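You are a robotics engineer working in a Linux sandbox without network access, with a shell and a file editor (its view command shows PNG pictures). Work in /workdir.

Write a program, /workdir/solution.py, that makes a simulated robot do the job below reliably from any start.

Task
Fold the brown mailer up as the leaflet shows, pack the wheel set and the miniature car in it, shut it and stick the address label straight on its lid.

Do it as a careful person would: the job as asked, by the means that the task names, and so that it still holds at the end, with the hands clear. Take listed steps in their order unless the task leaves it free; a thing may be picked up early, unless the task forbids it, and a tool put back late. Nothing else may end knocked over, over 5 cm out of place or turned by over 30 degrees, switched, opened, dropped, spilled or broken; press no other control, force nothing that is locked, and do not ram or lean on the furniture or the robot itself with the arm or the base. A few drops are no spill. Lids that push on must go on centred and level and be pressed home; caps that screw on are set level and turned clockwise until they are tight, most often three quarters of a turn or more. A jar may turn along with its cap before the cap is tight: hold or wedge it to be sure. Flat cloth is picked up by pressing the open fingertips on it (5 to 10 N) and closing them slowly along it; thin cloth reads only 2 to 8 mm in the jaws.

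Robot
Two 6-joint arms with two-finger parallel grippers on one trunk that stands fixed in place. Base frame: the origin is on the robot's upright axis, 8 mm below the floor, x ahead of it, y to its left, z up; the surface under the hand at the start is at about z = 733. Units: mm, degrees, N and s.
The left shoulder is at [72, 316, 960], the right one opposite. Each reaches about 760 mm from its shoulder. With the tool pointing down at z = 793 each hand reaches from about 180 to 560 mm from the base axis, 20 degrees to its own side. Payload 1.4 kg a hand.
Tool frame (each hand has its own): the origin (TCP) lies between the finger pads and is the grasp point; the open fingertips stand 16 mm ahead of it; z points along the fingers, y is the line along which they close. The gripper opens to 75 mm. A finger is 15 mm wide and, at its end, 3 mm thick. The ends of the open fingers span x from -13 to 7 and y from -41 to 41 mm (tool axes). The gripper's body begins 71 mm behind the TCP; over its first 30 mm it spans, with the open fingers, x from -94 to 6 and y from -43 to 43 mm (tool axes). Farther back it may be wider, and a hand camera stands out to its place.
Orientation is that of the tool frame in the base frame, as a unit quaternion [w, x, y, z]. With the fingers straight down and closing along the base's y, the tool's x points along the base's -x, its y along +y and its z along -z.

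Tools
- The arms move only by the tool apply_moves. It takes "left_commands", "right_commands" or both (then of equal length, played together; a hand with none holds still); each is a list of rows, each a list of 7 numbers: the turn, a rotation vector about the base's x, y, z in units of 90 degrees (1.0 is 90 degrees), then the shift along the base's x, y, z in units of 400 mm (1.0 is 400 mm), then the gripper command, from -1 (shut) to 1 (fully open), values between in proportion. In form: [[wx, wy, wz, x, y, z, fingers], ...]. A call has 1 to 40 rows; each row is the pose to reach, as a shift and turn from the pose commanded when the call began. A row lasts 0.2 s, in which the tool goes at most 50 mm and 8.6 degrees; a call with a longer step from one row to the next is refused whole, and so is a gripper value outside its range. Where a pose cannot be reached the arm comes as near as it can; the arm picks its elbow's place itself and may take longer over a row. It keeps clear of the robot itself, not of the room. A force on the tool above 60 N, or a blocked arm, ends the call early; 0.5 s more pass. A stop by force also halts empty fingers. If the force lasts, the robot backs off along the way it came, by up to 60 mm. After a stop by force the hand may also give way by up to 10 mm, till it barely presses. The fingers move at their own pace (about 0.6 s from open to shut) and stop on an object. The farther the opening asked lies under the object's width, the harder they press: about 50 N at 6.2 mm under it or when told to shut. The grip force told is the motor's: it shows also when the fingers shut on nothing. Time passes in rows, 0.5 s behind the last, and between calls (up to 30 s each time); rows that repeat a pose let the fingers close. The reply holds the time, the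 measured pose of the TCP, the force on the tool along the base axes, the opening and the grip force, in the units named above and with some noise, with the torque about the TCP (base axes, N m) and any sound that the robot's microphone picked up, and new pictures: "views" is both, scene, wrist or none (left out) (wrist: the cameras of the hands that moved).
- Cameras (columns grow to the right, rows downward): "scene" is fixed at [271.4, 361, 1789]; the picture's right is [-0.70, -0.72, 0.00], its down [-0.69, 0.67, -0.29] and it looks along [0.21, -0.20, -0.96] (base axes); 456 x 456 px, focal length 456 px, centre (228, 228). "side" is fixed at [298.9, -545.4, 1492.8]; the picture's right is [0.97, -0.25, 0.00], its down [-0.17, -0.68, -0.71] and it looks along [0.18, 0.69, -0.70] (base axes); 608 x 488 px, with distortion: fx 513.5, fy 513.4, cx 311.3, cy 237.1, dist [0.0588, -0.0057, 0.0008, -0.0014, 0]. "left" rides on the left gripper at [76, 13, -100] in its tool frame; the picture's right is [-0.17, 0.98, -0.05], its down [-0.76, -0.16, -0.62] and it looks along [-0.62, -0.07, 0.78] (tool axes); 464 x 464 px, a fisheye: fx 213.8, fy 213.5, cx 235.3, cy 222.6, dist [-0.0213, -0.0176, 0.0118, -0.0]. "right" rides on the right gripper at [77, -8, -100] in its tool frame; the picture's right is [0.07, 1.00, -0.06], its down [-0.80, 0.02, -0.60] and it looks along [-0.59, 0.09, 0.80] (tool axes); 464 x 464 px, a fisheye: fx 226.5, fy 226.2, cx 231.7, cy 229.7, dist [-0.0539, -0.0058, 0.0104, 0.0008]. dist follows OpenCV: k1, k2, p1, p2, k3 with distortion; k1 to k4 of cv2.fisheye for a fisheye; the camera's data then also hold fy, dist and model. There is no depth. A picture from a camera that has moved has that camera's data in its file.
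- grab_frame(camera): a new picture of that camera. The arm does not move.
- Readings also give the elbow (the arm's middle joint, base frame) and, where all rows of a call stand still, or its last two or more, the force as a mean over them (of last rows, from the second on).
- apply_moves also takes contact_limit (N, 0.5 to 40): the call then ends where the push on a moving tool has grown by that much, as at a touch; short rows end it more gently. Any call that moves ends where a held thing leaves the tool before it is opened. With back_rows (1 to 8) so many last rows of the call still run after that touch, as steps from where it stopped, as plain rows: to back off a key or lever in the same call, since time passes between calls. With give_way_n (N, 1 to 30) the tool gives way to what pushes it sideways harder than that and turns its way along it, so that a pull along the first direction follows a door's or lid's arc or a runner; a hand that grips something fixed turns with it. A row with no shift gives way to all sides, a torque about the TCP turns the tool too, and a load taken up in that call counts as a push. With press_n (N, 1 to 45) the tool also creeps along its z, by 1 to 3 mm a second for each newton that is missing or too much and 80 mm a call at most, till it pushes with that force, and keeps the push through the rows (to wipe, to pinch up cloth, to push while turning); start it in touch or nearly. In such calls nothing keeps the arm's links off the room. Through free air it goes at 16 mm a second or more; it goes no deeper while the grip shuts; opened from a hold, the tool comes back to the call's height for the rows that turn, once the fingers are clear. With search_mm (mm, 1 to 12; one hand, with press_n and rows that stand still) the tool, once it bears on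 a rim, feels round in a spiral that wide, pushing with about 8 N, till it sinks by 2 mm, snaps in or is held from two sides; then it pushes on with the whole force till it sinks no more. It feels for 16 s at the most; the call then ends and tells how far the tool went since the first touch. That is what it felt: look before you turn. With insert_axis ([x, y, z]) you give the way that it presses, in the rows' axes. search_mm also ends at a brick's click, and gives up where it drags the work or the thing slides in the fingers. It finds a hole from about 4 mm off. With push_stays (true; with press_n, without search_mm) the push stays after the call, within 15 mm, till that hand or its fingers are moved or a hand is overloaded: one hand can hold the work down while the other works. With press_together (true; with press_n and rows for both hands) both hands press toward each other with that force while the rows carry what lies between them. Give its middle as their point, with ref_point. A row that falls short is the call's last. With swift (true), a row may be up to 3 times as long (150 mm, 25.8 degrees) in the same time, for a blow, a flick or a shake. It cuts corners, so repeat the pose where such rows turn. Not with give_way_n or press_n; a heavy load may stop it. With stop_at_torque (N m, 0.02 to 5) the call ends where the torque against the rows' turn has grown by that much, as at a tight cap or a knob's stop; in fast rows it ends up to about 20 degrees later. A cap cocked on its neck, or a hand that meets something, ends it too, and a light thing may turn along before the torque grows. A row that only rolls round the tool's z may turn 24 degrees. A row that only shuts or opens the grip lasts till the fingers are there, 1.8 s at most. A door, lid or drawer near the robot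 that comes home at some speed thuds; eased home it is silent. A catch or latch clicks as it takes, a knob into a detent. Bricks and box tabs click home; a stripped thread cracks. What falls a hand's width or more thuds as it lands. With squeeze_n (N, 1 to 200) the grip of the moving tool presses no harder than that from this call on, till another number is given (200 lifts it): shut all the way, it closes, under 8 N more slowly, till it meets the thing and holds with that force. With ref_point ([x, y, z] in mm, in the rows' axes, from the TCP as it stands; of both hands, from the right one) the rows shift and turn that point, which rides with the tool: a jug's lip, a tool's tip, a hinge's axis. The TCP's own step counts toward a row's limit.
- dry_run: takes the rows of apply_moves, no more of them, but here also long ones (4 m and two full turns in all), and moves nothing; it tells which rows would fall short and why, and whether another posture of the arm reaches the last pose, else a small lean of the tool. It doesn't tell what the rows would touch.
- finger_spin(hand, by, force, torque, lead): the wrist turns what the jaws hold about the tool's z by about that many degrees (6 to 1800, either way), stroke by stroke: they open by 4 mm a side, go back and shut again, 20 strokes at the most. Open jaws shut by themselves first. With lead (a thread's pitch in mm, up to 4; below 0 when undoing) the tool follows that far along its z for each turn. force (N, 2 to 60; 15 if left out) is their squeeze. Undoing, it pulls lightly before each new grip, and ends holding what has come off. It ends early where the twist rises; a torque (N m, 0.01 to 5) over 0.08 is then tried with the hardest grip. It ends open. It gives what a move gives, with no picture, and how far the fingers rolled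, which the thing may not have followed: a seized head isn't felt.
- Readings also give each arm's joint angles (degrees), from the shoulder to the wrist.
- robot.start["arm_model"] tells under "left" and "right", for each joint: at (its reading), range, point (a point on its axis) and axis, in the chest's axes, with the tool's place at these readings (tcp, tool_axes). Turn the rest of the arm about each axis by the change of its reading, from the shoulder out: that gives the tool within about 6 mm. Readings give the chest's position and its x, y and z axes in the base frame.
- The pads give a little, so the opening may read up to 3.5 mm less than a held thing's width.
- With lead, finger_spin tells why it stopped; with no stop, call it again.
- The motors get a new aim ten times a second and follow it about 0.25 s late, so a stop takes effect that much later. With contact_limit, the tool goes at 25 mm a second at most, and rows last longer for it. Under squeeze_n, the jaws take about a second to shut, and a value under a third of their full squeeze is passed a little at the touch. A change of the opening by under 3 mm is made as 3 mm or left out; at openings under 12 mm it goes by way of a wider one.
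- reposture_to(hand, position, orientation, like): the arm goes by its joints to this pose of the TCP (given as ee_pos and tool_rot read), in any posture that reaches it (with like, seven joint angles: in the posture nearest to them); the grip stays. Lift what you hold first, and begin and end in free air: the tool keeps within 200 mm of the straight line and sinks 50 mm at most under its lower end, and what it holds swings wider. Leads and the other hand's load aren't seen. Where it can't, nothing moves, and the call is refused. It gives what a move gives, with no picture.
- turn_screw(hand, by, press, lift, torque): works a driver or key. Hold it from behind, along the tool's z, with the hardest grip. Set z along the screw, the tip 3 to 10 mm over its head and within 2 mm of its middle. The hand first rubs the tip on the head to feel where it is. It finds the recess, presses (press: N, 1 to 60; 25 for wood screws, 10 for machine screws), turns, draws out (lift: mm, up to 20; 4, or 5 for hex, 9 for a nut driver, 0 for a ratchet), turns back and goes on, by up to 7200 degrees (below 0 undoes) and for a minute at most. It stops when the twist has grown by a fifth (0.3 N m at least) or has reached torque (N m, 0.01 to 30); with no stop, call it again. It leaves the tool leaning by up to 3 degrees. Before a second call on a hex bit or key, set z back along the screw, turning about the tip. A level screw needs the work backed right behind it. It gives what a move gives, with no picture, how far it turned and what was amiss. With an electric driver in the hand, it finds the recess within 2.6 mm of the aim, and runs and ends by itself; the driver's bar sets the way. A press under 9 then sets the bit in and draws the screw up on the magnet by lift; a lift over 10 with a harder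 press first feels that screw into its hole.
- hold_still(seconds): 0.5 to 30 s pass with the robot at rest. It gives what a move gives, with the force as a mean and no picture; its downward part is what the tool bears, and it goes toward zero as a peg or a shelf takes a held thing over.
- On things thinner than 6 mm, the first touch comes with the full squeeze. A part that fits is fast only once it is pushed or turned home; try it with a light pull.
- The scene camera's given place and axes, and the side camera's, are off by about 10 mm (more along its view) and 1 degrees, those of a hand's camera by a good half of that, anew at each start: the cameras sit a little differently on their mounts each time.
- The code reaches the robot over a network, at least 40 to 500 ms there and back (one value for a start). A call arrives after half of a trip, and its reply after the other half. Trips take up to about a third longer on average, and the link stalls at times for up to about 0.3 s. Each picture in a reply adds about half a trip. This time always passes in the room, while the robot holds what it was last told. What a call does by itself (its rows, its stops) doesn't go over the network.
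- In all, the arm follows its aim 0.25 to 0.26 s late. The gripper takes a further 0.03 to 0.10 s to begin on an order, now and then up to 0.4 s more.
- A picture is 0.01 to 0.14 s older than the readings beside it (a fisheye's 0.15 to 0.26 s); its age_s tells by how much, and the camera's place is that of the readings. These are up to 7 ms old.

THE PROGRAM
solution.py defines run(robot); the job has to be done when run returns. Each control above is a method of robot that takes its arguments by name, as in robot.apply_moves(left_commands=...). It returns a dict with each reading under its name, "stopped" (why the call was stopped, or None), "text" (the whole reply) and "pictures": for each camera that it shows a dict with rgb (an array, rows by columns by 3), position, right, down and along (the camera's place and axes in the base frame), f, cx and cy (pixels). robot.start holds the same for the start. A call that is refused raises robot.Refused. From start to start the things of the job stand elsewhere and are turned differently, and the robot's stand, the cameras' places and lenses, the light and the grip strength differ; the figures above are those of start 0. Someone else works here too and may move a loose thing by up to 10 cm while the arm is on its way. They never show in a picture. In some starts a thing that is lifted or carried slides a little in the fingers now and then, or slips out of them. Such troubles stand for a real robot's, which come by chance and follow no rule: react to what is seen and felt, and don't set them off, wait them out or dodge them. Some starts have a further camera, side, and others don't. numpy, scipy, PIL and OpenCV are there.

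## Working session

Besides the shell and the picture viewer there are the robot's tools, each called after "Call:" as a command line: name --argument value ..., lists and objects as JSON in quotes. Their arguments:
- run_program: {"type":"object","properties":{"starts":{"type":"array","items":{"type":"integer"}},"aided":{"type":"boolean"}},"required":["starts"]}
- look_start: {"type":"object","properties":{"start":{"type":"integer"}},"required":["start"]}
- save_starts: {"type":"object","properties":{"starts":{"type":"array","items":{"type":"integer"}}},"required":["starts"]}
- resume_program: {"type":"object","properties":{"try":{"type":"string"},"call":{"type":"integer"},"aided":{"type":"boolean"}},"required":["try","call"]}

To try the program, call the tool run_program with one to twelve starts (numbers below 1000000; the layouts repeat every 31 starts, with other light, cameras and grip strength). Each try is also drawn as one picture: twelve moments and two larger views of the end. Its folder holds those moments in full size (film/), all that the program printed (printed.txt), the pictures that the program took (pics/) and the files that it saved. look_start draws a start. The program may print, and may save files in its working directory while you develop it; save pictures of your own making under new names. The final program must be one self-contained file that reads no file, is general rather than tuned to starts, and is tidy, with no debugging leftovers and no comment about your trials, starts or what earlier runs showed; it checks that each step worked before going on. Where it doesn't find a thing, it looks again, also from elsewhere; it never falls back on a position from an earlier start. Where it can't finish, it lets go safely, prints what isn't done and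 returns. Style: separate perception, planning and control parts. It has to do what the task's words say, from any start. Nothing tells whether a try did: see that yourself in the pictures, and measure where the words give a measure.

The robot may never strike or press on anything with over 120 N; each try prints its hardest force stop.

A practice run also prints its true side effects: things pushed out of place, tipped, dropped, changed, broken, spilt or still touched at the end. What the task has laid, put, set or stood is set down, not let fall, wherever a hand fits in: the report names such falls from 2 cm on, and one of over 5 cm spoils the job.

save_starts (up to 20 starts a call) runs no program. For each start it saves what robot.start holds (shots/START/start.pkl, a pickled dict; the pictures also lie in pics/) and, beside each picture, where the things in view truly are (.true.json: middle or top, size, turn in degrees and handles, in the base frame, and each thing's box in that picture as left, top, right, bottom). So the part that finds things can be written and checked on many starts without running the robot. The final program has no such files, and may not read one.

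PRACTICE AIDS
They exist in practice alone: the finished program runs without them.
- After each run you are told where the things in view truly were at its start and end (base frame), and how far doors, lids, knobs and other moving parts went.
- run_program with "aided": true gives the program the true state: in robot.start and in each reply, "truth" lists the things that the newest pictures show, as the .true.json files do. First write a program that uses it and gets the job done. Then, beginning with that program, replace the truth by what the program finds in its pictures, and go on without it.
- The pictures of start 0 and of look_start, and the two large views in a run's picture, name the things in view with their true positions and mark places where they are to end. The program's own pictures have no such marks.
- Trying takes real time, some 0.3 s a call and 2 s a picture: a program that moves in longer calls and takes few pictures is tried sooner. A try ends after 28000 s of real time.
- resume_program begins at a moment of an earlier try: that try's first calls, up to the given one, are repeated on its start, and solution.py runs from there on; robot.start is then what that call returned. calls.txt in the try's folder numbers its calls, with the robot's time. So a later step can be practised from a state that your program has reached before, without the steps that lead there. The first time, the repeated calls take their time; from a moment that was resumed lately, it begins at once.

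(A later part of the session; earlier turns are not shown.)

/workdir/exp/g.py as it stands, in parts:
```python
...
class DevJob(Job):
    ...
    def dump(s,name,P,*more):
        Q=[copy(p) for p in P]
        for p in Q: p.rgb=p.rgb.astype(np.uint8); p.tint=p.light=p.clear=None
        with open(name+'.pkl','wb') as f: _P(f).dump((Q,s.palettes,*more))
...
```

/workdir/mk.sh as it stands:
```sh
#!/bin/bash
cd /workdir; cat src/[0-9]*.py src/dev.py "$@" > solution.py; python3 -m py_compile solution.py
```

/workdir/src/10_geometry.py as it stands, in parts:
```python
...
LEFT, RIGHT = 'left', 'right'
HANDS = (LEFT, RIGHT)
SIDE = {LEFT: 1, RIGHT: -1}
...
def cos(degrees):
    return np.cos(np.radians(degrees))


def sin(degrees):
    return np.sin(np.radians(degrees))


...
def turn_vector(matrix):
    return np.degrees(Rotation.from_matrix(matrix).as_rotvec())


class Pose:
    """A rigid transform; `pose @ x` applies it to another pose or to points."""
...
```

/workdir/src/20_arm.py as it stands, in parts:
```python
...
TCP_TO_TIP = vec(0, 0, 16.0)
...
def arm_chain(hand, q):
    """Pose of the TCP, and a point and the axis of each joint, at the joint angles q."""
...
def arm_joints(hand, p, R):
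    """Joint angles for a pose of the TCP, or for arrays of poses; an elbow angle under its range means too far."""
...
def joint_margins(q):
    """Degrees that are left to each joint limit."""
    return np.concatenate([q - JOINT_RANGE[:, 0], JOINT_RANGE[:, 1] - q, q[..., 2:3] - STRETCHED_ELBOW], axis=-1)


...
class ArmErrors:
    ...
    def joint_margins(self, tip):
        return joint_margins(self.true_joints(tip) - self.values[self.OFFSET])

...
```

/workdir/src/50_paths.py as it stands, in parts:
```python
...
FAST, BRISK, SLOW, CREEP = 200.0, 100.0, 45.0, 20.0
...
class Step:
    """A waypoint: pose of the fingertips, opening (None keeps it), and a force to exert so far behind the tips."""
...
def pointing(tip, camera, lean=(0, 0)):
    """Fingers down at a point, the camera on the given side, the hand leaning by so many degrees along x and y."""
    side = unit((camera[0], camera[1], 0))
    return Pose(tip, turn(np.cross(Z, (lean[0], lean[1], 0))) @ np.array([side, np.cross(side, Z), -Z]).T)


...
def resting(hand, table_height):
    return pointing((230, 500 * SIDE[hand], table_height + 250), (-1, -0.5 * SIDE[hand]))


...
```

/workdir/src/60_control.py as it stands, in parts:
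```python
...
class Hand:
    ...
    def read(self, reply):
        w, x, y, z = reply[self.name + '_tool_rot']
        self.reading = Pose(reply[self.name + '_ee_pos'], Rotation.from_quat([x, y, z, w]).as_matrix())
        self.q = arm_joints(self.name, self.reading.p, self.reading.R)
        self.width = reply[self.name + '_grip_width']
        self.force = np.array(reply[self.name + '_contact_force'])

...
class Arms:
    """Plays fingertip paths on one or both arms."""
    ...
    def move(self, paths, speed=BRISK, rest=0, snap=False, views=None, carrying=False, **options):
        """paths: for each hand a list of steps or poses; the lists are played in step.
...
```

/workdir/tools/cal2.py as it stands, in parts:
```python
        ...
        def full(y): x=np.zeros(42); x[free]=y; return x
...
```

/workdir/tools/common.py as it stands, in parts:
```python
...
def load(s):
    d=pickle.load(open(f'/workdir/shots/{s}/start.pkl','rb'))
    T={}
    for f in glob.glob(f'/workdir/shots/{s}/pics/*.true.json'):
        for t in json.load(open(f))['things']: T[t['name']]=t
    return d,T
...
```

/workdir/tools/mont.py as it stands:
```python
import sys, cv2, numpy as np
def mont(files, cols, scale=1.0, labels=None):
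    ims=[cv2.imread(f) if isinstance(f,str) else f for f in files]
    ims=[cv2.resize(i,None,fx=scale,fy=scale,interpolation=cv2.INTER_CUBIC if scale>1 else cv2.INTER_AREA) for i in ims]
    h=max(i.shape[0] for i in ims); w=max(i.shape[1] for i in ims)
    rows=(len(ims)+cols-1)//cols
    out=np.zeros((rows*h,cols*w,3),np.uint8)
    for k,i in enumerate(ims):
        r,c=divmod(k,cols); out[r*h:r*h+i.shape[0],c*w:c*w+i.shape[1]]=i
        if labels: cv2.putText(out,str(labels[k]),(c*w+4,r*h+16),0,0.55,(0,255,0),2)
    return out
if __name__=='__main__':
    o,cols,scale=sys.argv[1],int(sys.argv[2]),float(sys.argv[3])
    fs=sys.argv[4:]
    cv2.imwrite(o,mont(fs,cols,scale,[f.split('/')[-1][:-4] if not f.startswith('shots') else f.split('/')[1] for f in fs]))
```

```bash
cd /workdir && cat src/70_job.py; cat exp/g.py
```

```text
# =====================================================================================================
# The job: looking and moving
# =====================================================================================================

USUAL_TABLE_HEIGHT = 727.0


class Worker:
    """Knows the arms and what has been seen so far; looks at things and plays moves."""

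    def __init__(self, robot):
        self.robot, self.arms = robot, Arms(robot)
        self.calibration, self.palettes = Calibration(), {}
        self.mailer, self.table, self.goods = None, None, {}
        self.hold = None

    @property
    def table_height(self):
        return self.mailer.pose.p[2] if self.mailer else USUAL_TABLE_HEIGHT

    def play(self, moves, frame=None):
        for move in moves:
            self.arms.move({move.hand: [step.within(frame or self.mailer.pose) for step in move.steps]}, **move.options)

    def retire(self, *hands):
        self.arms.move({hand: [Step(resting(hand, self.table_height), 0)] for hand in hands}, FAST)

    def let_go(self, hand, height=95, grip=None):
        """Eases off, opens to the given width and rises to that height over the table."""
        pose = self.arms[hand].aim
        self.arms.move({hand: [pose, Step(pose, grip)]}, SLOW, rest=2 if grip else 0, squeeze_n=FULL_SQUEEZE)
        self.arms.move({hand: [pose.shifted(max(self.table_height + height - pose.p[2], 0) * Z)]}, BRISK)

    def take_hold(self, moves):
        """Holds the mailer in this way, unless it is held so already."""
        if self.hold is not moves:
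            self.release_hold()
            self.play(moves)
            self.hold = moves

    def release_hold(self, height=95):
        if self.hold:
            pinching = any('squeeze_n' in move.options for move in self.hold)
            hand, self.hold = self.hold[0].hand, None
            self.let_go(hand, height, 36 if pinching else None)

    @staticmethod
    def tries(complaint, count=3):
        yield from range(count)
        raise Failure(complaint)

    @contextmanager
    def guarded(self):
        """After a mishap both hands come clear, so that the step can be looked at and tried again."""
        try:
            yield
        except Mishap as mishap:
            print('Backing off:', mishap)
            self.come_clear()

    def come_clear(self):
        self.hold = None
        for hand in HANDS:
            try:
                self.let_go(hand, 130, min(OPEN, self.arms[hand].width + 25))
                self.arms.settle(hand)
            except Mishap as mishap:
                print('The', hand, 'hand could not rise:', mishap)
        self.retire(*HANDS)

    def look(self, views):
        """Takes the hands to these poses and gives their pictures."""
        if any(self.arms[hand].in_doubt for hand in views):
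            self.arms.move({hand: [pose] for hand, pose in views.items()}, FAST)
            for hand in views:
                self.arms.settle(hand)
        reply = self.arms.move({hand: [Step(pose, 0)] for hand, pose in views.items()}, FAST, rest=2, views='wrist')
        return [self.picture(hand, reply) for hand in views]

    def picture(self, hand, reply=None):
        if not reply or hand not in reply['pictures']:
            reply = self.robot.grab_frame(camera=hand)
        return Picture(reply['pictures'][hand], self.arms[hand])

    def look_down_at(self, hand, target, distance, lean=15):
        homeward = unit((arm_foot(hand) - target)[:2])
        return self.look({hand: viewing(self.arms[hand].errors, target, distance, homeward, -lean * homeward)})[0]

    def inspect(self, hands, target, expected=None, spread=25):
        """Measures the mailer anew; the panels in `expected` have been bent to about these angles."""
        expected = expected or {}
        ranges = {name: (min(int(self.mailer.angles.get(name, 0)), angle - spread), angle + spread) for name, angle in expected.items()}
        for attempt in self.tries('the mailer could not be made out'):
            pictures = self.look({hand: viewing(self.arms[hand].errors, self.mailer.pose @ target, 210 + 35 * attempt, -X,
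                                                (-12 - 8 * attempt, (28 - 4 * attempt) * SIDE[hand])) for hand in hands})
            fit = self.fit(pictures, self.mailer.folded(expected), ranges)
            if fit.good:
                self.mailer = fit.mailer
                return self.mailer.angles

    def fit(self, pictures, expected, ranges):
        return MailerFit(pictures, self.palettes, expected, ranges)

    def sight_blank(self, picture):
        """A sighting of the flat blank, near where it is thought to be or else anywhere; None if it doesn't show."""
        for search in (False, True) if picture.hand in self.palettes else (True,):
            blank = search_blank(picture, self.table_height) if search else self.mailer
            palette = self.palettes.get(picture.hand) or Palette(picture, blank)
            sighting = Sighting(picture, palette, blank)
            if sighting.good:
                self.palettes[picture.hand], self.mailer = palette, blank
                return sighting
        return None

    def find_blank(self):
        for hand, x, y in ((RIGHT, 440, 20), (LEFT, 460, 180), (RIGHT, 420, -160), (LEFT, 560, 60)):
            self.retire(OTHER[hand])
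            if self.sight_blank(self.look_down_at(hand, vec(x, y, self.table_height), 300)):
                return
        raise Failure('the flat mailer was not found')

    def calibrate(self, views, distance):
        """Looks at the flat blank from many sides; this tells the errors of the arms and where it lies."""
        for _ in self.tries('the pictures of the flat mailer do not agree'):
            pictures, sightings = [], []
            for hand in (RIGHT, LEFT):
                self.retire(OTHER[hand])
                for view in calibration_views(self.arms[hand].errors, self.mailer, views, distance):
                    pictures += self.look({hand: view})
                    sightings.append(self.sight_blank(pictures[-1]))
            shift = self.calibration.add(self.mailer.pose, [sighting for sighting in sightings if sighting])
            if shift:
                break
            self.find_blank()
        self.mailer = Mailer(self.calibration.places[-1])
        for hand in HANDS:
            self.arms[hand].recalibrate(self.calibration.errors[hand])
        for picture in pictures:
            picture.pose = picture.posture.camera_pose(self.calibration.errors[picture.hand])
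        for thing in [self.table, self.table.feeder, *self.goods.values()] if self.table else ():
            thing.pose = shift @ thing.pose
        return pictures

    def locate_feeder(self, near):
        for attempt in self.tries('the label feeder was not found', 4):
            spot = near + ((0, 0, 0), (0, 0, 0), (80, -120, 0), (-60, -150, 0))[attempt]
            picture = self.look_down_at(RIGHT, spot + FEEDER_SIZE[2] * Z, 200 if attempt else 170)
            feeder, score = search_feeder([picture], self.palettes, spot, 260)
            print('feeder score %.2f' % score)
            if score > 0.45:
                return feeder

    def locate_good(self, name):
        """Looks closely at where a good was last seen, and round the left of the table if it isn't there."""
        spots = [self.table.pose @ spot for spot in ((130, -150, 0), (360, -150, 0), (130, -400, 0), (360, -400, 0), (200, -600, 0))]
        spots = ([self.goods[name].pose.p] if name in self.goods else []) + spots
        for _ in self.tries('the %s was not found' % name, len(spots)):
            spot = spots.pop(0)
            height = 280 if np.linalg.norm(spot - self.mailer.pose.p) < 240 and self.mailer.angles else 170
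            good = find_good(name, self.look_down_at(LEFT, spot, height), self.palettes[LEFT], self.table, spot, 250)
            if good:
                self.goods[name] = good
                if np.linalg.norm(good.pose.p - spot) < 60:
                    return good
                spots.insert(0, good.pose.p)


# =====================================================================================================
# The job: its steps
# =====================================================================================================

class Job(Worker):
    def __init__(self, robot):
        super().__init__(robot)
        self.loads, self.stations = workloads(), {}

    def survey(self):
        self.find_blank()
        pictures = self.calibrate(FIRST_VIEWS, 250)
        pictures.append(self.look_down_at(LEFT, self.mailer.pose.p + (40, 300, 0), 260))
        feeder = self.locate_feeder(search_feeder(pictures, self.palettes, self.mailer.pose.p + (60, -350, 0), 320)[0].pose.p)
        self.table = find_table(pictures, self.palettes, self.mailer, feeder)
        self.stations = plan_stations(self.loads, self.table)
        for name in PACKING_PLACES:
            for picture in pictures[::-1]:
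                good = find_good(name, picture, self.palettes[picture.hand], self.table, self.table.pose @ (230, -250, 0), 330)
                if good:
                    self.goods[name] = good
                    break
            else:
                self.locate_good(name)

    def others(self, name):
        return [good for other, good in self.goods.items() if other != name]

    def pick_up(self, name, leans):
        """Takes a good in the left hand and lifts it a little."""
        for _ in self.tries('the %s could not be picked up' % name, 5):
            good = self.locate_good(name)
            grasp = plan_grasp(self.arms[LEFT].errors, good, self.others(name), leans)
            with self.guarded():
                if not grasp:
                    self.play(rake(good), Pose())
                    continue
                self.play(take_good(grasp), Pose())
                if self.arms[LEFT].width > 0.5 * good.size[1]:
                    self.arms.move({LEFT: [grasp.pose.shifted(15 * Z)]}, SLOW, carrying=True)
                    return grasp
                self.let_go(LEFT, grip=grasp.opening)

    def carry(self, path, goal):
        """Carries the held good along a path and sets it down."""
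        self.arms.move({LEFT: path}, BRISK, carrying=True)
        if self.arms[LEFT].width < 10:
            raise Mishap('the hand is empty')
        self.play(set_good_down(goal, self.arms[LEFT].width), Pose())

    def clear_the_way(self, route):
        """Sets aside the goods that lie where the mailer or a hand will pass."""
        points = np.vstack([pose @ FLAT_OUTLINE for pose in route]
                           + [self.stations[name] @ load.hull[load.hull[:, 2] < 35] for name, load in self.loads.items()])
        swept = cKDTree(points[:, :2])
        for _ in self.tries('the goods could not be set aside', 6):
            blocking = [name for name, good in self.goods.items() if swept.query(good.footprint()[:, :2])[0].min() < 14]
            if not blocking:
                return
            name = min(blocking, key=lambda name: np.linalg.norm(self.goods[name].pose.p - arm_foot(LEFT)))
            self.retire(RIGHT)
            grasp = self.pick_up(name, (30, 36, 20, 42, 10, 48))
            place = plan_parking(self.goods[name], self.others(name), swept, self.table)
            with self.guarded():
                self.carry([pose.shifted(28 * Z) for pose in (grasp.pose, place @ grasp.hold)], place @ grasp.hold)
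                self.goods[name].pose = place
            self.locate_good(name)

    def slide_blank(self):
        goal = self.stations['long walls']
        for _ in self.tries('the flat mailer could not be slid into place', 7):
            goal.p[2] = self.table_height
            if np.all(np.less(self.mailer.pose.gap(goal), (15, 5))):
                break
            strokes = plan_strokes(self.mailer.pose, goal, self.table)
            self.clear_the_way([pose for _, route in strokes for pose in route])
            with self.guarded():
                self.stroke(*strokes[0])
            self.calibrate(FIRST_VIEWS[::3], 230)
        self.clear_the_way([self.mailer.pose])
        self.calibrate(WORKING_VIEWS, 210)

    def stroke(self, cage, route):
        def both(speed, *stops, rest=0):
            self.arms.move({hand: [cage.step(hand, *stop) for stop in stops] for hand in HANDS}, speed, rest)

        self.inspect(HANDS, BALANCE_POINT)
        first, last = self.mailer.pose, route[-1]
        if np.any(np.greater(first.gap(route[0]), (25, 8))):
            return
        both(FAST, (first, 100, False), (first, 30, False))
        both(SLOW, (first, 0, False), (first, -1.5, False, 3), rest=2)
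        both(CREEP, (first, -1.5, True, 1.5, 1.5), rest=1)
        both(SLOW, *[(pose, -1.5, True, 1.5, 1.5) for pose in route[1:]], rest=1)
        both(SLOW, (last, 0, False), (last, 20, False))
        both(FAST, (last, 120, False))
        self.mailer = Mailer(last)

    def prise_up(self, hand, panel, name, target, hold=None):
        for _ in self.tries('the %s could not be bent up' % name):
            with self.guarded():
                if hold:
                    self.take_hold(hold)
                self.inspect([hand], target)
                self.play(prise(hand, panel))
            if self.inspect([hand], target, {name: 16}, spread=16)[name] > 8:
                return

    def prise_edges(self):
        for hand, panel, target in ((LEFT, 'flap', (0, 150, 0)), (RIGHT, 'front', (0, -40, 0))):
            self.retire(OTHER[hand])
            self.prise_up(hand, panel, panel, target)

    def fold_back_wall(self):
        self.play([beside_long_wall(LEFT)])
        for attempt in self.tries('the back wall does not stay up', 4):
            with self.guarded():
                if self.mailer.angles.get('back', 0) < 55:
                    self.take_hold(HOLD_FOR_LID)
                    self.inspect([LEFT], (0, 150, 0))
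                    self.play(take_flap() + swing_lid())
                    self.release_hold(12)
                self.take_hold(HOLD_FOR_BACK_WALL)
                self.play(set_back_wall(1 + 0.3 * attempt))
                self.release_hold()
            angle = self.inspect(HANDS, (0, 50, 40), {'back': 88, 'lid': 0, 'left back ear': -25, 'right back ear': -25})['back']
            self.play([beside_long_wall(LEFT)])
            if angle > 85 - attempt:
                return

    def fold_front_wall(self):
        self.play([beside_long_wall(RIGHT)])
        for attempt in self.tries('the front wall does not stay up', 4):
            with self.guarded():
                self.take_hold(HOLD_FOR_FRONT_WALL)
                self.play(set_front_wall(1 + 0.3 * attempt))
            if self.inspect([RIGHT], (0, -110, 20), {'front': 88, 'left front ear': -25, 'right front ear': -25})['front'] > 85 - attempt:
                return

    def bring_to(self, station):
        """Slides the box by its front wall."""
        goal = self.stations[station]
        goal.p[2] = self.table_height
        for _ in self.tries('the mailer could not be moved into place'):
            if np.all(np.less(self.mailer.pose.gap(goal), (20, 6))):
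                return
            with self.guarded():
                self.release_hold()
                self.retire(RIGHT)
                self.take_hold(GRIP_FOR_TURNING)
                held = GRIP_FOR_TURNING[-1].steps[-1]
                self.arms.move({LEFT: [held.within(self.mailer.pose.toward(goal, k / 8)) for k in range(1, 9)]}, BRISK, rest=1)
                self.mailer.pose = goal
                self.release_hold()
            self.inspect(HANDS, (0, 0, 30))

    def fold_ears(self, hand, hold):
        target = (60 * END[hand], 0, 20)
        self.prise_up(hand, 'top', hand + ' top', (100 * END[hand], 0, 10), hold)
        for _ in self.tries('the %s ears do not stay in' % hand):
            loose = [wall for wall in ('back', 'front') if self.mailer.angles['%s %s ear' % (hand, wall)] < 60]
            if not loose:
                return
            with self.guarded():
                self.take_hold(hold)
                for wall in loose:
                    self.play(fold_ear(hand, wall))
            self.inspect([hand], target, {'%s %s ear' % (hand, wall): 95 for wall in loose}, spread=10)

    def fold_left_ears(self):
        self.bring_to(LEFT)
        self.play([beside_end(LEFT)])
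        self.fold_ears(LEFT, HOLD_FOR_EARS)

    def roll_left_wall(self):
        with self.guarded():
            self.take_hold(HOLD_FOR_EARS)
            self.play(draw_walls_in(LEFT) + [beside_end(LEFT)])
        self.lock_end_wall(LEFT, HOLD_FOR_ROLLING)

    def fold_right_ears(self):
        self.bring_to(RIGHT)
        self.release_hold()
        self.play([beside_end(RIGHT)])
        self.fold_ears(RIGHT, HOLD_BY_LEFT_WALL)

    def roll_right_wall(self):
        self.lock_end_wall(RIGHT, HOLD_BY_LEFT_WALL)

    def lock_end_wall(self, hand, hold):
        for _ in self.tries('the %s end wall does not lock' % hand, 1):
            with self.guarded():
                self.take_hold(hold)
                self.inspect([hand], (100 * END[hand], 0, 10))
                self.play(roll_end_wall(hand))
                for force in (38, 44, 50):
                    self.arms.sounds = ''
                    self.play(press_end_wall(hand, force))
                    if 'click' in self.arms.sounds:
                        break
                self.play(leave_end_wall(hand))
            if self.inspect([hand], (70 * END[hand], 0, 20), {hand + ' ' + panel: 90 for panel in ('outer', 'top', 'inner')}, 8)[hand + ' outer'] > 80:
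                return

    def pack(self):
        self.bring_to('finish')
        self.release_hold()
        self.retire(RIGHT)
        for name, u in PACKING_PLACES.items():
            for _ in self.tries('the %s could not be packed' % name, 4):
                self.inspect([LEFT], (-20, 0, 20))
                grasp = self.pick_up(name, (30, 36, 42, 48))
                inside = packing_pose(name, grasp)
                path = [Pose(point, inside.R) for point in ((-200, -10, 40), (-150, -15, 88), (u, -15, 88), inside.p + 45 * Z)]
                with self.guarded():
                    self.carry([grasp.pose.shifted(30 * Z)] + [self.mailer.pose @ pose for pose in path], self.mailer.pose @ inside)
                    del self.goods[name]
                    break

    def crease_lid(self):
        angles = self.inspect(HANDS, (0, 0, 60))
        self.play([beside_end(LEFT)])
        self.take_hold(HOLD_BY_FRONT_WALL[RIGHT])
        lid = angles['back'] + angles['lid'] - 90
        self.play(take_upright_flap(lid, angles['flap']) + crease_flap(lid + angles['flap']) + crease_wing(LEFT))
        self.release_hold()
        self.inspect(HANDS, (0, 0, 60), {'flap': 75, 'lid': 0, 'left wing': 92})
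        self.play([beside_end(RIGHT)])
        self.take_hold(HOLD_BY_FRONT_WALL[LEFT])
        self.play(crease_wing(RIGHT))
        self.release_hold()
        self.inspect(HANDS, (0, 0, 60), {'right wing': 92})

    def shut(self):
        self.retire(RIGHT)
        self.play(shut_lid())
        self.let_go(LEFT, 150)
        self.inspect(HANDS, (0, 0, 40), {'lid': 90, 'flap': 90})

    STEPS = (survey, slide_blank, prise_edges, fold_back_wall, fold_front_wall, fold_left_ears, roll_left_wall, fold_right_ears,
             roll_right_wall, pack, crease_lid, shut)

LONG={'B':'back','F':'front','lid':'lid','flap':'flap'}
for _n,_s in (('left','l'),('right','r')): LONG.update({_s+'be':_n+' back ear',_s+'fe':_n+' front ear',_s+'O':_n+' outer',_s+'T':_n+' top',_s+'I':_n+' inner',_s+'W':_n+' wing'})
USE_TRUTH=True
class DevJob(Job):
    def __init__(s,robot):
        super().__init__(robot); s.ang={}; s.W=Pose(); s.tb=None; s.nfit=0; s.note()
    def note(s):
        T,a=truth_of(s.robot.moved); s.ang.update(a)
        if 'brown mailer' in T: s.tb=true_box(s.robot.moved); s.tilt=T['brown mailer'].get('tilt',0)
    def play(s,moves,frame=None):
        for m in moves:
            before=dict(s.ang); b=s.tb; super().play([m],frame); s.note(); H=s.arms[m.hand]; R=(frame or s.mailer.pose).R.T
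            ch=' '.join('%s=%.0f'%(k,v) for k,v in s.ang.items() if abs(v-before.get(k,0))>=2); e=R@(H.tip.p-H.aim.p)
            if b and (s.tb.gap(b)[0]>3 or s.tb.gap(b)[1]>2 or s.tilt>2): ch+=' moved%s t%d'%(difference(b,s.tb)[[0,1,5]].round().astype(int),s.tilt)
            if ch or np.abs(e).max()>5: print('   #%d %s%s e%s F%s w%.0f'%(s.robot.n,m.hand[0],m.steps[-1].pose.p.round().astype(int),e.round().astype(int),(-R@H.force).round().astype(int),H.width),ch)
    def calibrate(s,v,d):
        P=super().calibrate(v,d); s.note()
        if s.tb: s.W=s.mailer.pose@s.tb.inverse(); print('blank',s.mailer.pose.p,'%.0f'%s.mailer.pose.yaw,'off',(s.mailer.pose.p-s.tb.p),'%.1f'%s.W.yaw)
        if not s.table: s.dump('survey',P,s.mailer)
        return P
    def dump(s,name,P,*more):
        Q=[copy(p) for p in P]
        for p in Q: p.rgb=p.rgb.astype(np.uint8); p.tint=p.light=p.clear=None
        with open(name+'.pkl','wb') as f: _P(f).dump((Q,s.palettes,*more))
    def fit(s,P,expected,ranges):
        s.note(); f=super().fit(P,expected,ranges); true=s.tb and Mailer(s.W@s.tb,{LONG[k]:v for k,v in s.ang.items() if abs(v)>=1 or LONG[k] in expected.angles})
        if true: true.pose.p[2]=s.table_height
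        s.dump('fit_%03d'%s.robot.n,P,expected,ranges,true)
        if not true: print(' #%d fit %d/%d'%(s.robot.n,f.hits,f.shown),f.mailer.pose.p[:2],'%.0f'%f.mailer.pose.yaw,*['%s=%.0f'%(k,f.mailer.angles[n]) for k,n in LONG.items() if n in ranges]); return f
        d=difference(true.pose,f.mailer.pose)[[0,1,5]]; off={k:f.mailer.angles.get(n,0) for k,n in LONG.items() if n in ranges or abs(f.mailer.angles.get(n,0)-s.ang.get(k,0))>8}
        print(' #%d fit %d/%d'%(s.robot.n,f.hits,f.shown),d,*['%s=%.0f(%.0f)'%(k,v,s.ang.get(k,0)) for k,v in off.items()])
        if USE_TRUTH: f.mailer=Mailer(f.mailer.pose if np.abs(d).max()<3 or not expected.angles else true.pose,true.angles); f.good=True
        return f
    def locate_good(s,name):
        g=super().locate_good(name); t=truth_of(s.robot.moved)[0].get(name)
        print(' #%d'%s.robot.n,name[:5],g.pose.p[:2].round(),'%.0f'%g.pose.yaw,g.size[:2].round(),*(('err',(g.pose.p-s.W@t['centre'])[:2],'%.0f'%wrap(g.pose.yaw-t['yaw'],180)) if t else ()))
        return g
    def survey(s):
        super().survey(); t=s.table; print('table',t.pose.p,'%.0f'%t.pose.yaw,t.depth,'feeder',t.feeder.pose.p[:2],'%.0f'%t.feeder.pose.yaw,'stations',*['%d,%d,%.0f:%.0f'%(*p.p[:2],p.yaw,s.loads[n].cost(p,t)) for n,p in s.stations.items()])
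LAST=None
HOLDS=lambda: {**{k:v for k,v in globals().items() if k.startswith(('HOLD_','GRIP_')) and isinstance(v,list)},**HOLD_BY_FRONT_WALL}
@harness
def run(robot):
    name,J=restore(robot); J=J or DevJob(robot); names=[f.__name__ for f in Job.STEPS]
    if name: J.hold=HOLDS().get(J.hold_name); J.loads=workloads()
    for n in names[names.index(name)+1 if name else 0:]:
        getattr(J,n)(); J.hold_name=next((k for k,v in HOLDS().items() if v is J.hold),None); checkpoint(robot,n,J)
        if n==LAST: break
```

```bash
cd /workdir && cat src/dev.py; cat exp/e33.py exp/e34.py; cat tools/ana.py; cat o.sh; cat tools/plan.py
```

```text
# ---- practice harness -------------------------------------------------------------------------------
import pickle, os, sys, time, io, contextlib, traceback
np.set_printoptions(precision=1, suppress=True, linewidth=220)
SHORT={'back wall':'B','front wall':'F','lid':'lid','tuck flap':'flap'}
for _n,_s in (('left','l'),('right','r')):
    SHORT.update({_n+' back ear':_s+'be',_n+' front ear':_s+'fe',_n+' outer wall':_s+'O',_n+' wall top':_s+'T',_n+' inner wall':_s+'I',_n+' lid wing':_s+'W'})
def truth_of(reply):
    T={t['name']:t for t in reply.get('truth',[])}
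    ang={SHORT[n[13:]]:t['now'] for n,t in T.items() if 'now' in t and n[13:] in SHORT}
    return T,ang
def truth_line(reply):
    T,ang=truth_of(reply); m=T.get('brown mailer')
    return ('box %s %.0f t%d '%([int(x) for x in m['centre']],m['yaw'],m.get('tilt',0)) if m else '')+' '.join('%s=%.0f'%(k,ang[k]) for k in SHORT.values() if abs(ang.get(k,0))>=1)
class Tap:
    def __init__(s,robot):
        s._r=robot; s.start=robot.start; s.Refused=robot.Refused; s.n=0; s.last=s.moved=robot.start; s.nmoved=0; s.f=open('calls.pkl','wb'); pickle.dump(('start',{},robot.start),s.f)
    def __getattr__(s,name):
        def call(**kw):
            r=getattr(s._r,name)(**kw); s.n+=1; s.last=r
            if 'left_ee_pos' in r: s.moved=r; s.nmoved=s.n
            pickle.dump((name,kw,r),s.f); s.f.flush()
            extra=[l for l in r['text'].split('\n') if not l.startswith(('t:','left_','right_','chest','left joints allow','right joints allow','taken','stops so far'))]
            if extra: print('#%d'%s.n,'; '.join(extra)[:110])
            return r
        return call
def harness(body):
    def run(robot):
        with open('out.txt','w',buffering=1) as f, contextlib.redirect_stdout(f):
            try: body(Tap(robot))
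            except Exception: traceback.print_exc(limit=-3,file=f)
    return run
def offline(arms,run):
    cal=pickle.load(open('/workdir/cal_off.pkl','rb'))
    for h in HANDS:
        x=cal[(run,h)]; arms[h].errors=ArmErrors(h,np.r_[x[:6]+x[18:24]*[0,1,1,0,0,0],x[12:18],-x[24:30],x[30:33],x[42:44],x[6:12]]); arms[h].take_reading_as_aim()
def tool(p,x_dir,lean=(0,0,0)):
    x=unit(x_dir); return Pose(p,turn(lean)@np.array([x,np.cross(-Z,x),-Z]).T)
def true_box(reply):
    T,_=truth_of(reply); m=T['brown mailer']; a=[0];b=[m['centre'][0]+1j*m['centre'][1]]
    for k,v in {'back wall':53.5j,'front wall':-53.5j,'left outer wall':-88.3,'right outer wall':88.3}.items():
        t=T.get('brown mailer '+k)
        if t: a.append(v); b.append(t['pivot'][0]+1j*t['pivot'][1])
    a=np.array(a);b=np.array(b); yaw=m['yaw']
    if len(a)>2: yaw+=np.clip(wrap(np.degrees(np.angle(((b-b.mean())*np.conj(a-a.mean())).sum()))-yaw),-.5,.5)*.7
    c=(b-a*np.exp(1j*np.radians(yaw))).mean()
    return level_pose(c.real,c.imag,(m['centre'][2]+sum(m['foot_top_z']))/3,yaw)

import glob
def _key(r): return '%.2f_%.1f_%.1f'%(r['t'],r['left_ee_pos'][0],r['right_ee_pos'][1])
class _P(pickle.Pickler):
    def persistent_id(s,o): return 'robot' if isinstance(o,Tap) else ('cls:'+o.__name__ if isinstance(o,type) and globals().get(o.__name__) is o and o.__module__==Pose.__module__ else None)
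class _U(pickle.Unpickler):
    def persistent_load(s,i): return s.robot if i=='robot' else globals()[i[4:]]
def checkpoint(robot,name,state):
    with open('ck_%s.pkl'%_key(robot.moved),'wb') as f: _P(f).dump((name,robot.nmoved,state))
    print('== checkpoint',name,'call',robot.nmoved,'t=%.0f'%robot.moved['t'])
def restore(robot):
    if robot.start['t']==0: return None,None
    k=np.array(_key(robot.start).split('_'),float); fs=sorted(glob.glob('/workdir/runs/*/ck_*.pkl'))[::-1]
    d=[np.abs((np.array(os.path.basename(f)[3:-4].split('_'),float)-k)).sum() for f in fs]; f=fs[int(np.argmin(d))]
    u=_U(open(f,'rb')); u.robot=robot; name,robot.n,state=u.load(); print('resumed',name,f.split('/')[3],'%.2f'%min(d)); robot.nmoved=robot.n
    return name,state
def aimed(p,along,x_dir):
    z=unit(along); x=unit(np.asarray(x_dir,float)-z*(z@np.asarray(x_dir,float))); return Pose(p,np.array([x,np.cross(z,x),z]).T)
class Lab:
    def __init__(s,robot):
        s.robot=robot; s.arms=Arms(robot); s.box=true_box(robot.last); s.z=s.box.p[2]; offline(s.arms,'004_start18' if s.z>725 else '004_start8')
    def see(s):
        if 'brown mailer' not in truth_of(s.robot.moved)[0]: return
        b=true_box(s.robot.moved); s.box=level_pose(b.p[0],b.p[1],s.z,b.yaw); s.ang=truth_of(s.robot.moved)[1]
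    def mv(s,h,P,speed=SLOW,tag=None,**k):
        paths=P if h is None else {h:P}; out={}
        for g,P in paths.items():
            P=[p if isinstance(p,Step) else Step(p) for p in P]; out[g]=[Step(s.box@p.pose,p.grip,s.box.R@p.push,p.behind) for p in P]
            lean=max(s.arms[g].errors.within_reach(p.pose).gap(p.pose)[1] for p in out[g])
            if lean>3: print('LEAN',g,tag,'%.0f'%lean)
        r=s.arms.move(out,speed,**k)
        if tag: s.show(tag,*paths)
        return r
    def at(s,h): return s.box.inverse()@s.arms[h].aim
    def up(s,h,w,grip=None):
        a=s.at(h); s.mv(h,[a,Step(Pose((a.p[0],a.p[1],w),a.R),grip)],BRISK)
    def show(s,tag,*hs):
        b=s.box; print('#%d'%s.robot.n,tag,*['%s %s e%s F%s w%.0f'%(h[0],(b.inverse()@s.arms[h].tip.p).round().astype(int),(b.R.T@(s.arms[h].tip.p-s.arms[h].aim.p)).round().astype(int),(-b.R.T@s.arms[h].force).round().astype(int),s.arms[h].width) for h in hs],truth_line(s.robot.moved))
def stages(*S):
    @harness
    def run(robot):
        name,lab=restore(robot); lab=lab or Lab(robot); names=[f.__name__ for f in S]
        for f in S[names.index(name)+1 if name in names else 0:]:
            lab.see(); f(lab); checkpoint(robot,f.__name__,lab)
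    return run
def shut(L): pass
def label_pick(L):
    A=L.arms; h=RIGHT; F=level_pose(439,-373,793.5,-86); L.F=F
    def mv(P,speed=SLOW,tag=None,**k):
        b=L.box; L.box=F; r=L.mv(h,P,speed,tag,**k); L.box=b; t=truth_of(r)[0].get('address label'); print('   ',t and (t['centre'],t['size'],t['yaw'],t['tilt'],t['foot_top_z']),r['right_grip_width'])
    L.up(RIGHT,180); A.move({RIGHT:[down((400,-400,900),(0,-1))]},FAST); A.move({LEFT:[down((420,-50,880),(-1,1),(0,20)),down((470,-210,790),(-.3,1),(-5,35))]},FAST)
    mv([Step(down((0,-10,90),(0,-1),(0,-25)),75)],FAST,'view',rest=2,views='wrist')
    T=lambda v,w,g,lean=52: Step(down((0,v,w),(1,0),(0,-lean)),g)
    mv([T(-55,40,24),T(-50,2,24)],FAST); mv([T(-30,2,24)],SLOW,'in',rest=1,views='wrist'); L.robot.grab_frame(camera='left')
    mv([T(-27,3,12),T(-27,2,0)],SLOW,'pinch',rest=4,views='wrist'); L.robot.grab_frame(camera='left')
    mv([T(-30,20,0)],CREEP,'peel',rest=1,views='wrist'); L.robot.grab_frame(camera='left')
    mv([T(-40,50,0)],CREEP,'peel',rest=1,views='wrist'); L.robot.grab_frame(camera='left')
    mv([T(-60,90,0)],SLOW,'peel',rest=3,views='wrist'); L.robot.grab_frame(camera='left')
run=stages(shut,label_pick)
def label_pick(L): pass
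def stick(L):
    A=L.arms
    def mv(h,P,speed=SLOW,tag=None,**k):
        r=L.mv(h,P,speed,tag,**k); t=truth_of(r)[0].get('address label')
        if tag and t: print('   ',(L.box.inverse()@t['centre']),t['yaw']-round(L.box.yaw),t['tilt'],t['foot_top_z'])
    A.move({LEFT:[down((420,-50,900),(-1,1),(0,20))]},FAST); mv(LEFT,[Step(down((-120,30,130),(0,-1),(-30,0)),0)],FAST)
    T=lambda v,w,g,lean=58,F=0: Step(down((0,v,66+w),(1,0),(0,-lean)),g,(0,0,-F))
    mv(RIGHT,[T(-30,75,0)],FAST); mv(RIGHT,[T(-21,44,0)],SLOW,'touch',rest=1)
    mv(RIGHT,[T(-28,28,0,60)],SLOW,'half',rest=1); mv(RIGHT,[T(-32,12,0,62)],SLOW,'low',rest=1,views='wrist')
    P=lambda u,v,w,F=0,g=0: Step(down((u,v,66+w),(0,-1),(-25,0)),g,(0,0,-F))
    mv(LEFT,[P(0,27,30)],BRISK); mv(LEFT,[P(0,27,0),P(0,27,0,8)],SLOW,'pressed',rest=3,views='wrist')
    mv(RIGHT,[T(-32,15,8,62)],SLOW,'open',rest=3); mv(RIGHT,[T(-55,12,8,62)],CREEP,'out',views='wrist'); mv(RIGHT,[Step(T(-70,40,8).pose.shifted(150*X),8)],BRISK,'away')
    mv(LEFT,[P(0,27,0),P(0,27,12)],SLOW,'lifted')
    for v in (10,-8,-22,-34): mv(LEFT,[P(0,v,12),P(0,v,0),P(0,v,0,8)],SLOW,'press',rest=2); mv(LEFT,[P(0,v,0),P(0,v,12)],SLOW)
    mv(LEFT,[down((-30,30,170),(0,-1),(-10,0))],BRISK,'done',rest=3,views='wrist'); L.robot.grab_frame(camera='side')
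run=stages(label_pick,stick)
import glob,sys
for _f in sorted(glob.glob('/workdir/src/[0-9]*.py'))+['/workdir/src/dev.py']: exec(compile(open(_f).read(),_f,'exec'))
sys.path.insert(0,'/workdir/tools')
from mont import mont
def rundir(run): return sorted(glob.glob(f'/workdir/runs/{run}*'))[-1]
def calls(run):
    f=open(rundir(run)+'/calls.pkl','rb'); o=[]
    while True:
        try: o.append(pickle.load(f))
        except EOFError: return o
def job(run,name=None):
    out=[]
    for f in glob.glob(rundir(run)+'/ck_*.pkl'):
        u=_U(open(f,'rb')); u.robot=None; out.append(u.load())
    out.sort(key=lambda x:x[1]); return [o for o in out if name in (None,o[0])][-1][2]
def revive(p):
    p.rgb=p.rgb.astype(np.float32); logs=np.log(cv2.GaussianBlur(p.rgb,(0,0),0.9)+4); p.tint,p.light=logs[...,:2]-logs[...,1:],logs.mean(axis=2)
    p.clear=p.field_of_view(getattr(p,'opening',0)); return p
#!/bin/bash
cd /workdir; n=$(ls -d runs/* | tail -1 | cut -c1-8); for d in ${n}*; do echo "== $d"; cat $d/out.txt; done
exec(open('/workdir/tools/ana.py').read())
Ls=pickle.load(open('/workdir/layouts.pkl','rb'))
Ls[4]['t']=(224,448,719,0); Ls[26]['t']=(205,596,717,14); Ls[13]['t']=(280,560,731,9)
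loads=workloads(); ims=[]
def setup(s):
    L=Ls[s]; return level_pose(*L['b']),Table(level_pose(*L['t']),460,Block(level_pose(*L['f']),FEEDER_SIZE)),{n:Block(level_pose(*g[0]),g[1]) for n,g in L['goods'].items()}
for s in map(int,sys.argv[1:]):
    b,tb,goods=setup(s); t=time.time(); S=plan_stations(loads,tb); t1=time.time()
    try: K=plan_strokes(b,S['long walls'],tb)
    except Failure as e: print(s,e); K=[]
    print(s,*['%d,%d,%.0f:%.0f'%(*p.p[:2],p.yaw,loads[n].cost(p,tb)) for n,p in S.items()],'|',[len(k[1]) for k in K],'%.0f'%min([tb.clearance(p@FLAT_OUTLINE).min() for k in K for p in k[1]]+[999]),'t %.1f %.1f'%(t1-t,time.time()-t1),
      [(lambda g: g and g.lean)(plan_grasp(ArmErrors(LEFT),g,[o for o in goods.values() if o is not g],(30,36,42,48,20,10))) for g in goods.values()])
```

```bash
cd /workdir && cat runs/061_start4/out.txt | cut -c1-400; ls runs/061_start4 | head -30; du -sh runs
```

```text
calibration 14 15
blank [435.1 -82.2 721.4] 84 off [-7.7  1.2  1. ] 0.0
feeder score 0.75
table [227.1 449.8 721.4] 0 456.0 feeder [ 407.1 -380.2] -126 stations 380,0,0:0 420,40,-90:0 420,40,-90:0 420,40,-90:9
== checkpoint survey call 20 t=55
 #22 wheel [371. 144.] 156 [68. 45.] err [-1.6  1.7] 1
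#27 left hand out of reach, approached as far as the arm can: row 11 (row 11: the arm would meet the robot's body;
Backing off: a hand could not reach its place
 #36 wheel [312. 305.] 5 [67. 44.] err [-2.5 -1.4] -1
 #38 wheel [312. 305.] 6 [67. 44.] err [-2.5 -1.3] -0
#40 left hand out of reach, approached as far as the arm can: row 1 (row 1: the arm would meet the robot's body; s
Backing off: a hand could not reach its place
 #48 wheel [312. 307.] 6 [67. 44.] err [-2.5  0.6] -0
#50 left hand out of reach, approached as far as the arm can: row 2 (row 2: the arm would meet the robot's body; s
Backing off: a hand could not reach its place
 #58 wheel [313. 306.] 5 [67. 44.] err [-1.   0.2] -1
#63 left hand out of reach, approached as far as the arm can: row 2 (row 2: the arm would meet the robot's body; s
Backing off: a hand could not reach its place
 #71 wheel [311. 313.] 7 [67. 44.] err [-3.4  0.8] 0
 #73 wheel [312. 313.] 7 [67. 44.] err [-2.5  0.7] 0
#75 left hand out of reach, approached as far as the arm can: row 2 (row 2: the arm would meet the robot's body; s
Backing off: a hand could not reach its place
 #83 wheel [312. 313.] 7 [67. 44.] err [-2.6  0.7] 0
#85 left hand out of reach, approached as far as the arm can: row 2 (row 2: the arm would meet the robot's body; s
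Backing off: a hand could not reach its place
 #93 wheel [311. 314.] 7 [67. 44.] err [-3.   1.9] 0
#95 left hand out of reach, approached as far as the arm can: row 1 (row 1: the arm would meet the robot's body; s
Backing off: a hand could not reach its place
 #103 wheel [311. 313.] 7 [67. 44.] err [-2.8  1.3] 0
#105 left hand out of reach, approached as far as the arm can: row 1 (row 1: the arm would meet the robot's body; s
Backing off: a hand could not reach its place
 #113 wheel [311. 313.] 8 [67. 45.] err [-3.   0.5] 1
#115 left hand out of reach, approached as far as the arm can: row 1 (row 1: the arm would meet the robot's body; s
Backing off: a hand could not reach its place
Traceback (most recent call last):
  File "solution.py", line 1685, in clear_the_way
    grasp = self.pick_up(name, (30, 36, 20, 42, 10, 48))
  File "solution.py", line 1654, in pick_up
    for _ in self.tries('the %s could not be picked up' % name, 5):
             ~~~~~~~~~~^^^^^^^^^^^^^^^^^^^^^^^^^^^^^^^^^^^^^^^^^^^
  File "solution.py", line 1506, in tries
    raise Failure(complaint)
<run_path>.Failure: the wheel set could not be picked up
calls.pkl
calls.txt
ck_55.40_408.0_-314.5.pkl
film
film.png
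out.txt
pics
printed.txt
solution.py
survey.pkl
690M	runs
```

View /workdir/start0/pics/000_side.png

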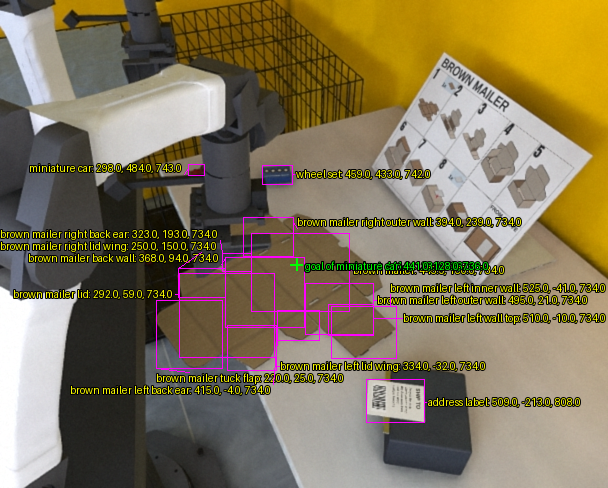

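```bash
cd /workdir && cat > exp/body.py <<'EOF'
def run(robot):
    rng=np.random.default_rng(1); A=Arms(robot); out=[]
    A.move({h:[Step(resting(h,727),0)] for h in HANDS},FAST)
    for h in HANDS:
        s=SIDE[h]; A.move({h:[Step(pointing((420,250*s,860),(-1,0)),75)]},FAST); o=A[h].command
        n=0
        while n<(700 if h==LEFT else 200):
            az=rng.uniform(-180,180); la=rng.uniform(-100,100)+180; lean=rng.uniform(0,58)
            cam=(cos(la),sin(la)) if rng.random()<.5 else (cos(az),sin(az))
            tip=pointing((rng.uniform(200,420),s*rng.uniform(-120,560),rng.uniform(725,830)),cam,(lean*cos(la),lean*sin(la)))
            tcp=tip@Pose(-TCP_TO_TIP); q=arm_joints(h,tcp.p,tcp.R)
            if joint_margins(q).min()<3: continue
            n+=1
            row=np.r_[turn_vector(tcp.R@o.R.T)/90,(tcp.p-o.p)/400,1].tolist()
            try: r=robot.dry_run(**{h+'_commands':[row]})['text']
            except robot.Refused as e: r='refused '+str(e)
            out.append((h,tip.p,tip.R,r))
        A.move({h:[Step(resting(h,727),0)]},FAST)
    pickle.dump(out,open('body.pkl','wb'))
EOF
./mk.sh exp/body.py
```

```text
(no output)
```

Call:
run_program --starts '[4]'

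```text
start 4: the program ran to its end; ended at 62 s after 905 calls; force stops 0; side effects: none; picture: runs/062_start4/film.png
truly, at the start (base frame, mm): brown mailer middle [443.0, -83.0, 720.0], turned 84.0 degrees; wheel set middle [380.0, 141.0, 727.0], turned -25.0 degrees; brown mailer inside top [439.0, -83.0, 722.0], turned 84.0 degrees; miniature car middle [541.0, 326.0, 728.0], turned 157.0 degrees; address label middle [382.0, -356.0, 794.0], turned -125.0 degrees; brown mailer left lid wing middle [264.0, -165.0, 720.0], turned to 0.0 degrees (shut 90.0, open 0.0); brown mailer left back ear middle [348.0, -182.0, 720.0], turned to 0.0 degrees (shut 90.0, open 0.0); brown mailer lid middle [275.0, -65.0, 720.0], turned to -0.0 degrees (shut 90.0, open 0.0); brown mailer back wall middle [358.0, -74.0, 720.0], turned to -0.0 degrees (shut 90.0, open 0.0); brown mailer right lid wing middle [286.0, 35.0, 720.0], turned to 0.0 degrees (shut 90.0, open 0.0); brown mailer left outer wall middle [430.0, -203.0, 720.0], turned to -0.0 degrees (shut 90.0, open 0.0); brown mailer tuck flap middle [196.0, -56.0, 720.0], turned to -0.0 degrees (shut 90.0, open 0.0); brown mailer left wall top middle [426.0, -237.0, 720.0], turned to 0.0 degrees (shut 90.0, open 0.0); brown mailer left inner wall middle [422.0, -271.0, 720.0], turned to 0.0 degrees (shut 90.0, open 0.0); brown mailer right back ear middle [372.0, 34.0, 720.0], turned to 0.0 degrees (shut 90.0, open 0.0); label feeder middle [417.0, -381.0, 756.0], turned -125.0 degrees
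truly, at the end (base frame, mm): brown mailer middle [443.0, -83.0, 720.0], turned 84.0 degrees; wheel set middle [380.0, 141.0, 727.0], turned -25.0 degrees; brown mailer inside top [439.0, -83.0, 722.0], turned 84.0 degrees; miniature car middle [541.0, 326.0, 728.0], turned 157.0 degrees; address label middle [382.0, -356.0, 794.0], turned -125.0 degrees; label feeder middle [417.0, -381.0, 756.0], turned -125.0 degrees; lemon jelly jar middle [280.0, -738.0, 751.0], turned -107.0 degrees; grape jelly jar middle [421.0, -659.0, 751.0], turned -60.0 degrees; cherry jelly jar middle [336.0, -785.0, 751.0], turned -94.0 degrees; brown mailer left inner wall middle [422.0, -271.0, 720.0], turned to 0.0 degrees (shut 90.0, open 0.0); peach jelly jar middle [557.0, -603.0, 751.0], turned -62.0 degrees; brown mailer left wall top middle [426.0, -237.0, 720.0], turned to 0.0 degrees (shut 90.0, open 0.0); mint jelly jar middle [426.0, -787.0, 751.0], turned -43.0 degrees; crate cover middle [60.0, 833.0, 797.0], its own corners [[-199.0, 532.0, 799.0], [300.0, 532.0, 798.0], [319.0, 1132.0, 798.0], [-181.0, 1132.0, 798.0]], 100% lying open; brown mailer left lid wing middle [264.0, -165.0, 720.0], turned to 0.0 degrees (shut 90.0, open 0.0); brown mailer left back ear middle [348.0, -182.0, 720.0], turned to 0.0 degrees (shut 90.0, open 0.0)
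truly, parts that move: brown mailer left lid wing turns from 90 (shut) to 0 (open) degrees: 0 at the start, 0 to 0 on the way, 0 at the end; brown mailer left back ear turns from 90 (shut) to 0 (open) degrees: 0 at the start, 0 to 0 on the way, 0 at the end; brown mailer lid turns from 90 (shut) to 0 (open) degrees: -0 at the start, -0 to -0 on the way, -0 at the end; brown mailer back wall turns from 90 (shut) to 0 (open) degrees: -0 at the start, -0 to -0 on the way, -0 at the end; brown mailer right lid wing turns from 90 (shut) to 0 (open) degrees: 0 at the start, 0 to 0 on the way, 0 at the end; brown mailer left outer wall turns from 90 (shut) to 0 (open) degrees: -0 at the start, -0 to -0 on the way, -0 at the end; brown mailer tuck flap turns from 90 (shut) to 0 (open) degrees: -0 at the start, -0 to -0 on the way, -0 at the end; brown mailer left wall top turns from 90 (shut) to 0 (open) degrees: 0 at the start, 0 to 0 on the way, 0 at the end
```

```bash
cd /workdir && python3 - <<'EOF'
import pickle,glob,re,collections
D=pickle.load(open(glob.glob('runs/062*/body.pkl')[0],'rb'))
c=collections.Counter(re.sub(r'[-\d.]+','N',d[3])[:230] for d in D)
for k,v in c.most_common(14): print(v,repr(k))
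EOF
```

```text
731 'every row is in reach'
94 "left hand would fall short: row N (row N: the arm would meet the robot's body; short by N mm and N degrees; no clear posture reaches the last pose from here; it does with the tool turned by [N, N, N] degrees about the base axes)"
29 "left hand would fall short: row N (row N: the arm would meet the robot's body; short by N mm and N degrees; no clear posture reaches the last pose from here)"
24 "right hand would fall short: row N (row N: the arm would meet the robot's body; short by N mm and N degrees; no clear posture reaches the last pose from here; it does with the tool turned by [N, N, N] degrees about the base axes)"
13 "right hand would fall short: row N (row N: the arm would meet the robot's body; short by N mm and N degrees; no clear posture reaches the last pose from here)"
4 "left hand would fall short: row N (row N: the arm would meet the robot's body; short by N mm and N degrees; another posture of the arm reaches the last pose)"
3 'left hand would fall short: row N (row N: joint N at its end (N is at the shoulder); short by N mm and N degrees; no clear posture reaches the last pose from here)'
2 "right hand would fall short: row N (row N: the arm would meet the robot's body; short by N mm and N degrees; another posture of the arm reaches the last pose)"
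```

```bash
cd /workdir && cat > tools/bodyfit.py <<'EOF'
exec(open('/workdir/tools/ana.py').read())
D=pickle.load(open(glob.glob('runs/062*/body.pkl')[0],'rb'))
import matplotlib
EOF
python3 - <<'EOF'
exec(open('/workdir/tools/ana.py').read())
D=pickle.load(open(glob.glob('runs/062*/body.pkl')[0],'rb'))
rows=[];y=[]
for h,p,R,t in D:
    tip=Pose(p,R); tcp=tip@Pose(-TCP_TO_TIP); q=arm_joints(h,tcp.p,tcp.R); _,pts,_=arm_chain(h,q)
    P=np.array([pts[3],pts[4],tip@(76,0,-130),tip@(-44,0,-90)])*(1,SIDE[h],1); rows.append(P); y.append('body' in t)
P=np.array(rows); y=np.array(y)
img=np.full((900,1200,3),255,np.uint8)
for k in range(3):
    for (a,b),oy in (((0,1),0),((0,2),500)):
        for p,bad in zip(P[:,k],y):
            px=int(k*400+p[a]*.8+40); py=int(oy+(480-(p[b]+150)*.6 if b==1 else 380-(p[b]-750)))
            cv2.circle(img,(px,py),2,(0,0,255) if bad else (0,150,0),-1)
        for x in (0,100,200,300): cv2.line(img,(int(k*400+x*.8+40),oy),(int(k*400+x*.8+40),oy+480),(200,200,200))
for v in (0,200,400,600): cv2.line(img,(0,int(480-(v+150)*.6)),(1200,int(480-(v+150)*.6)),(200,200,200))
for v in (800,900,1000,1100): cv2.line(img,(0,880-(v-750)),(1200,880-(v-750)),(200,200,200))
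cv2.imwrite('v/body.png',img)
EOF
```

```text
(no output)
```

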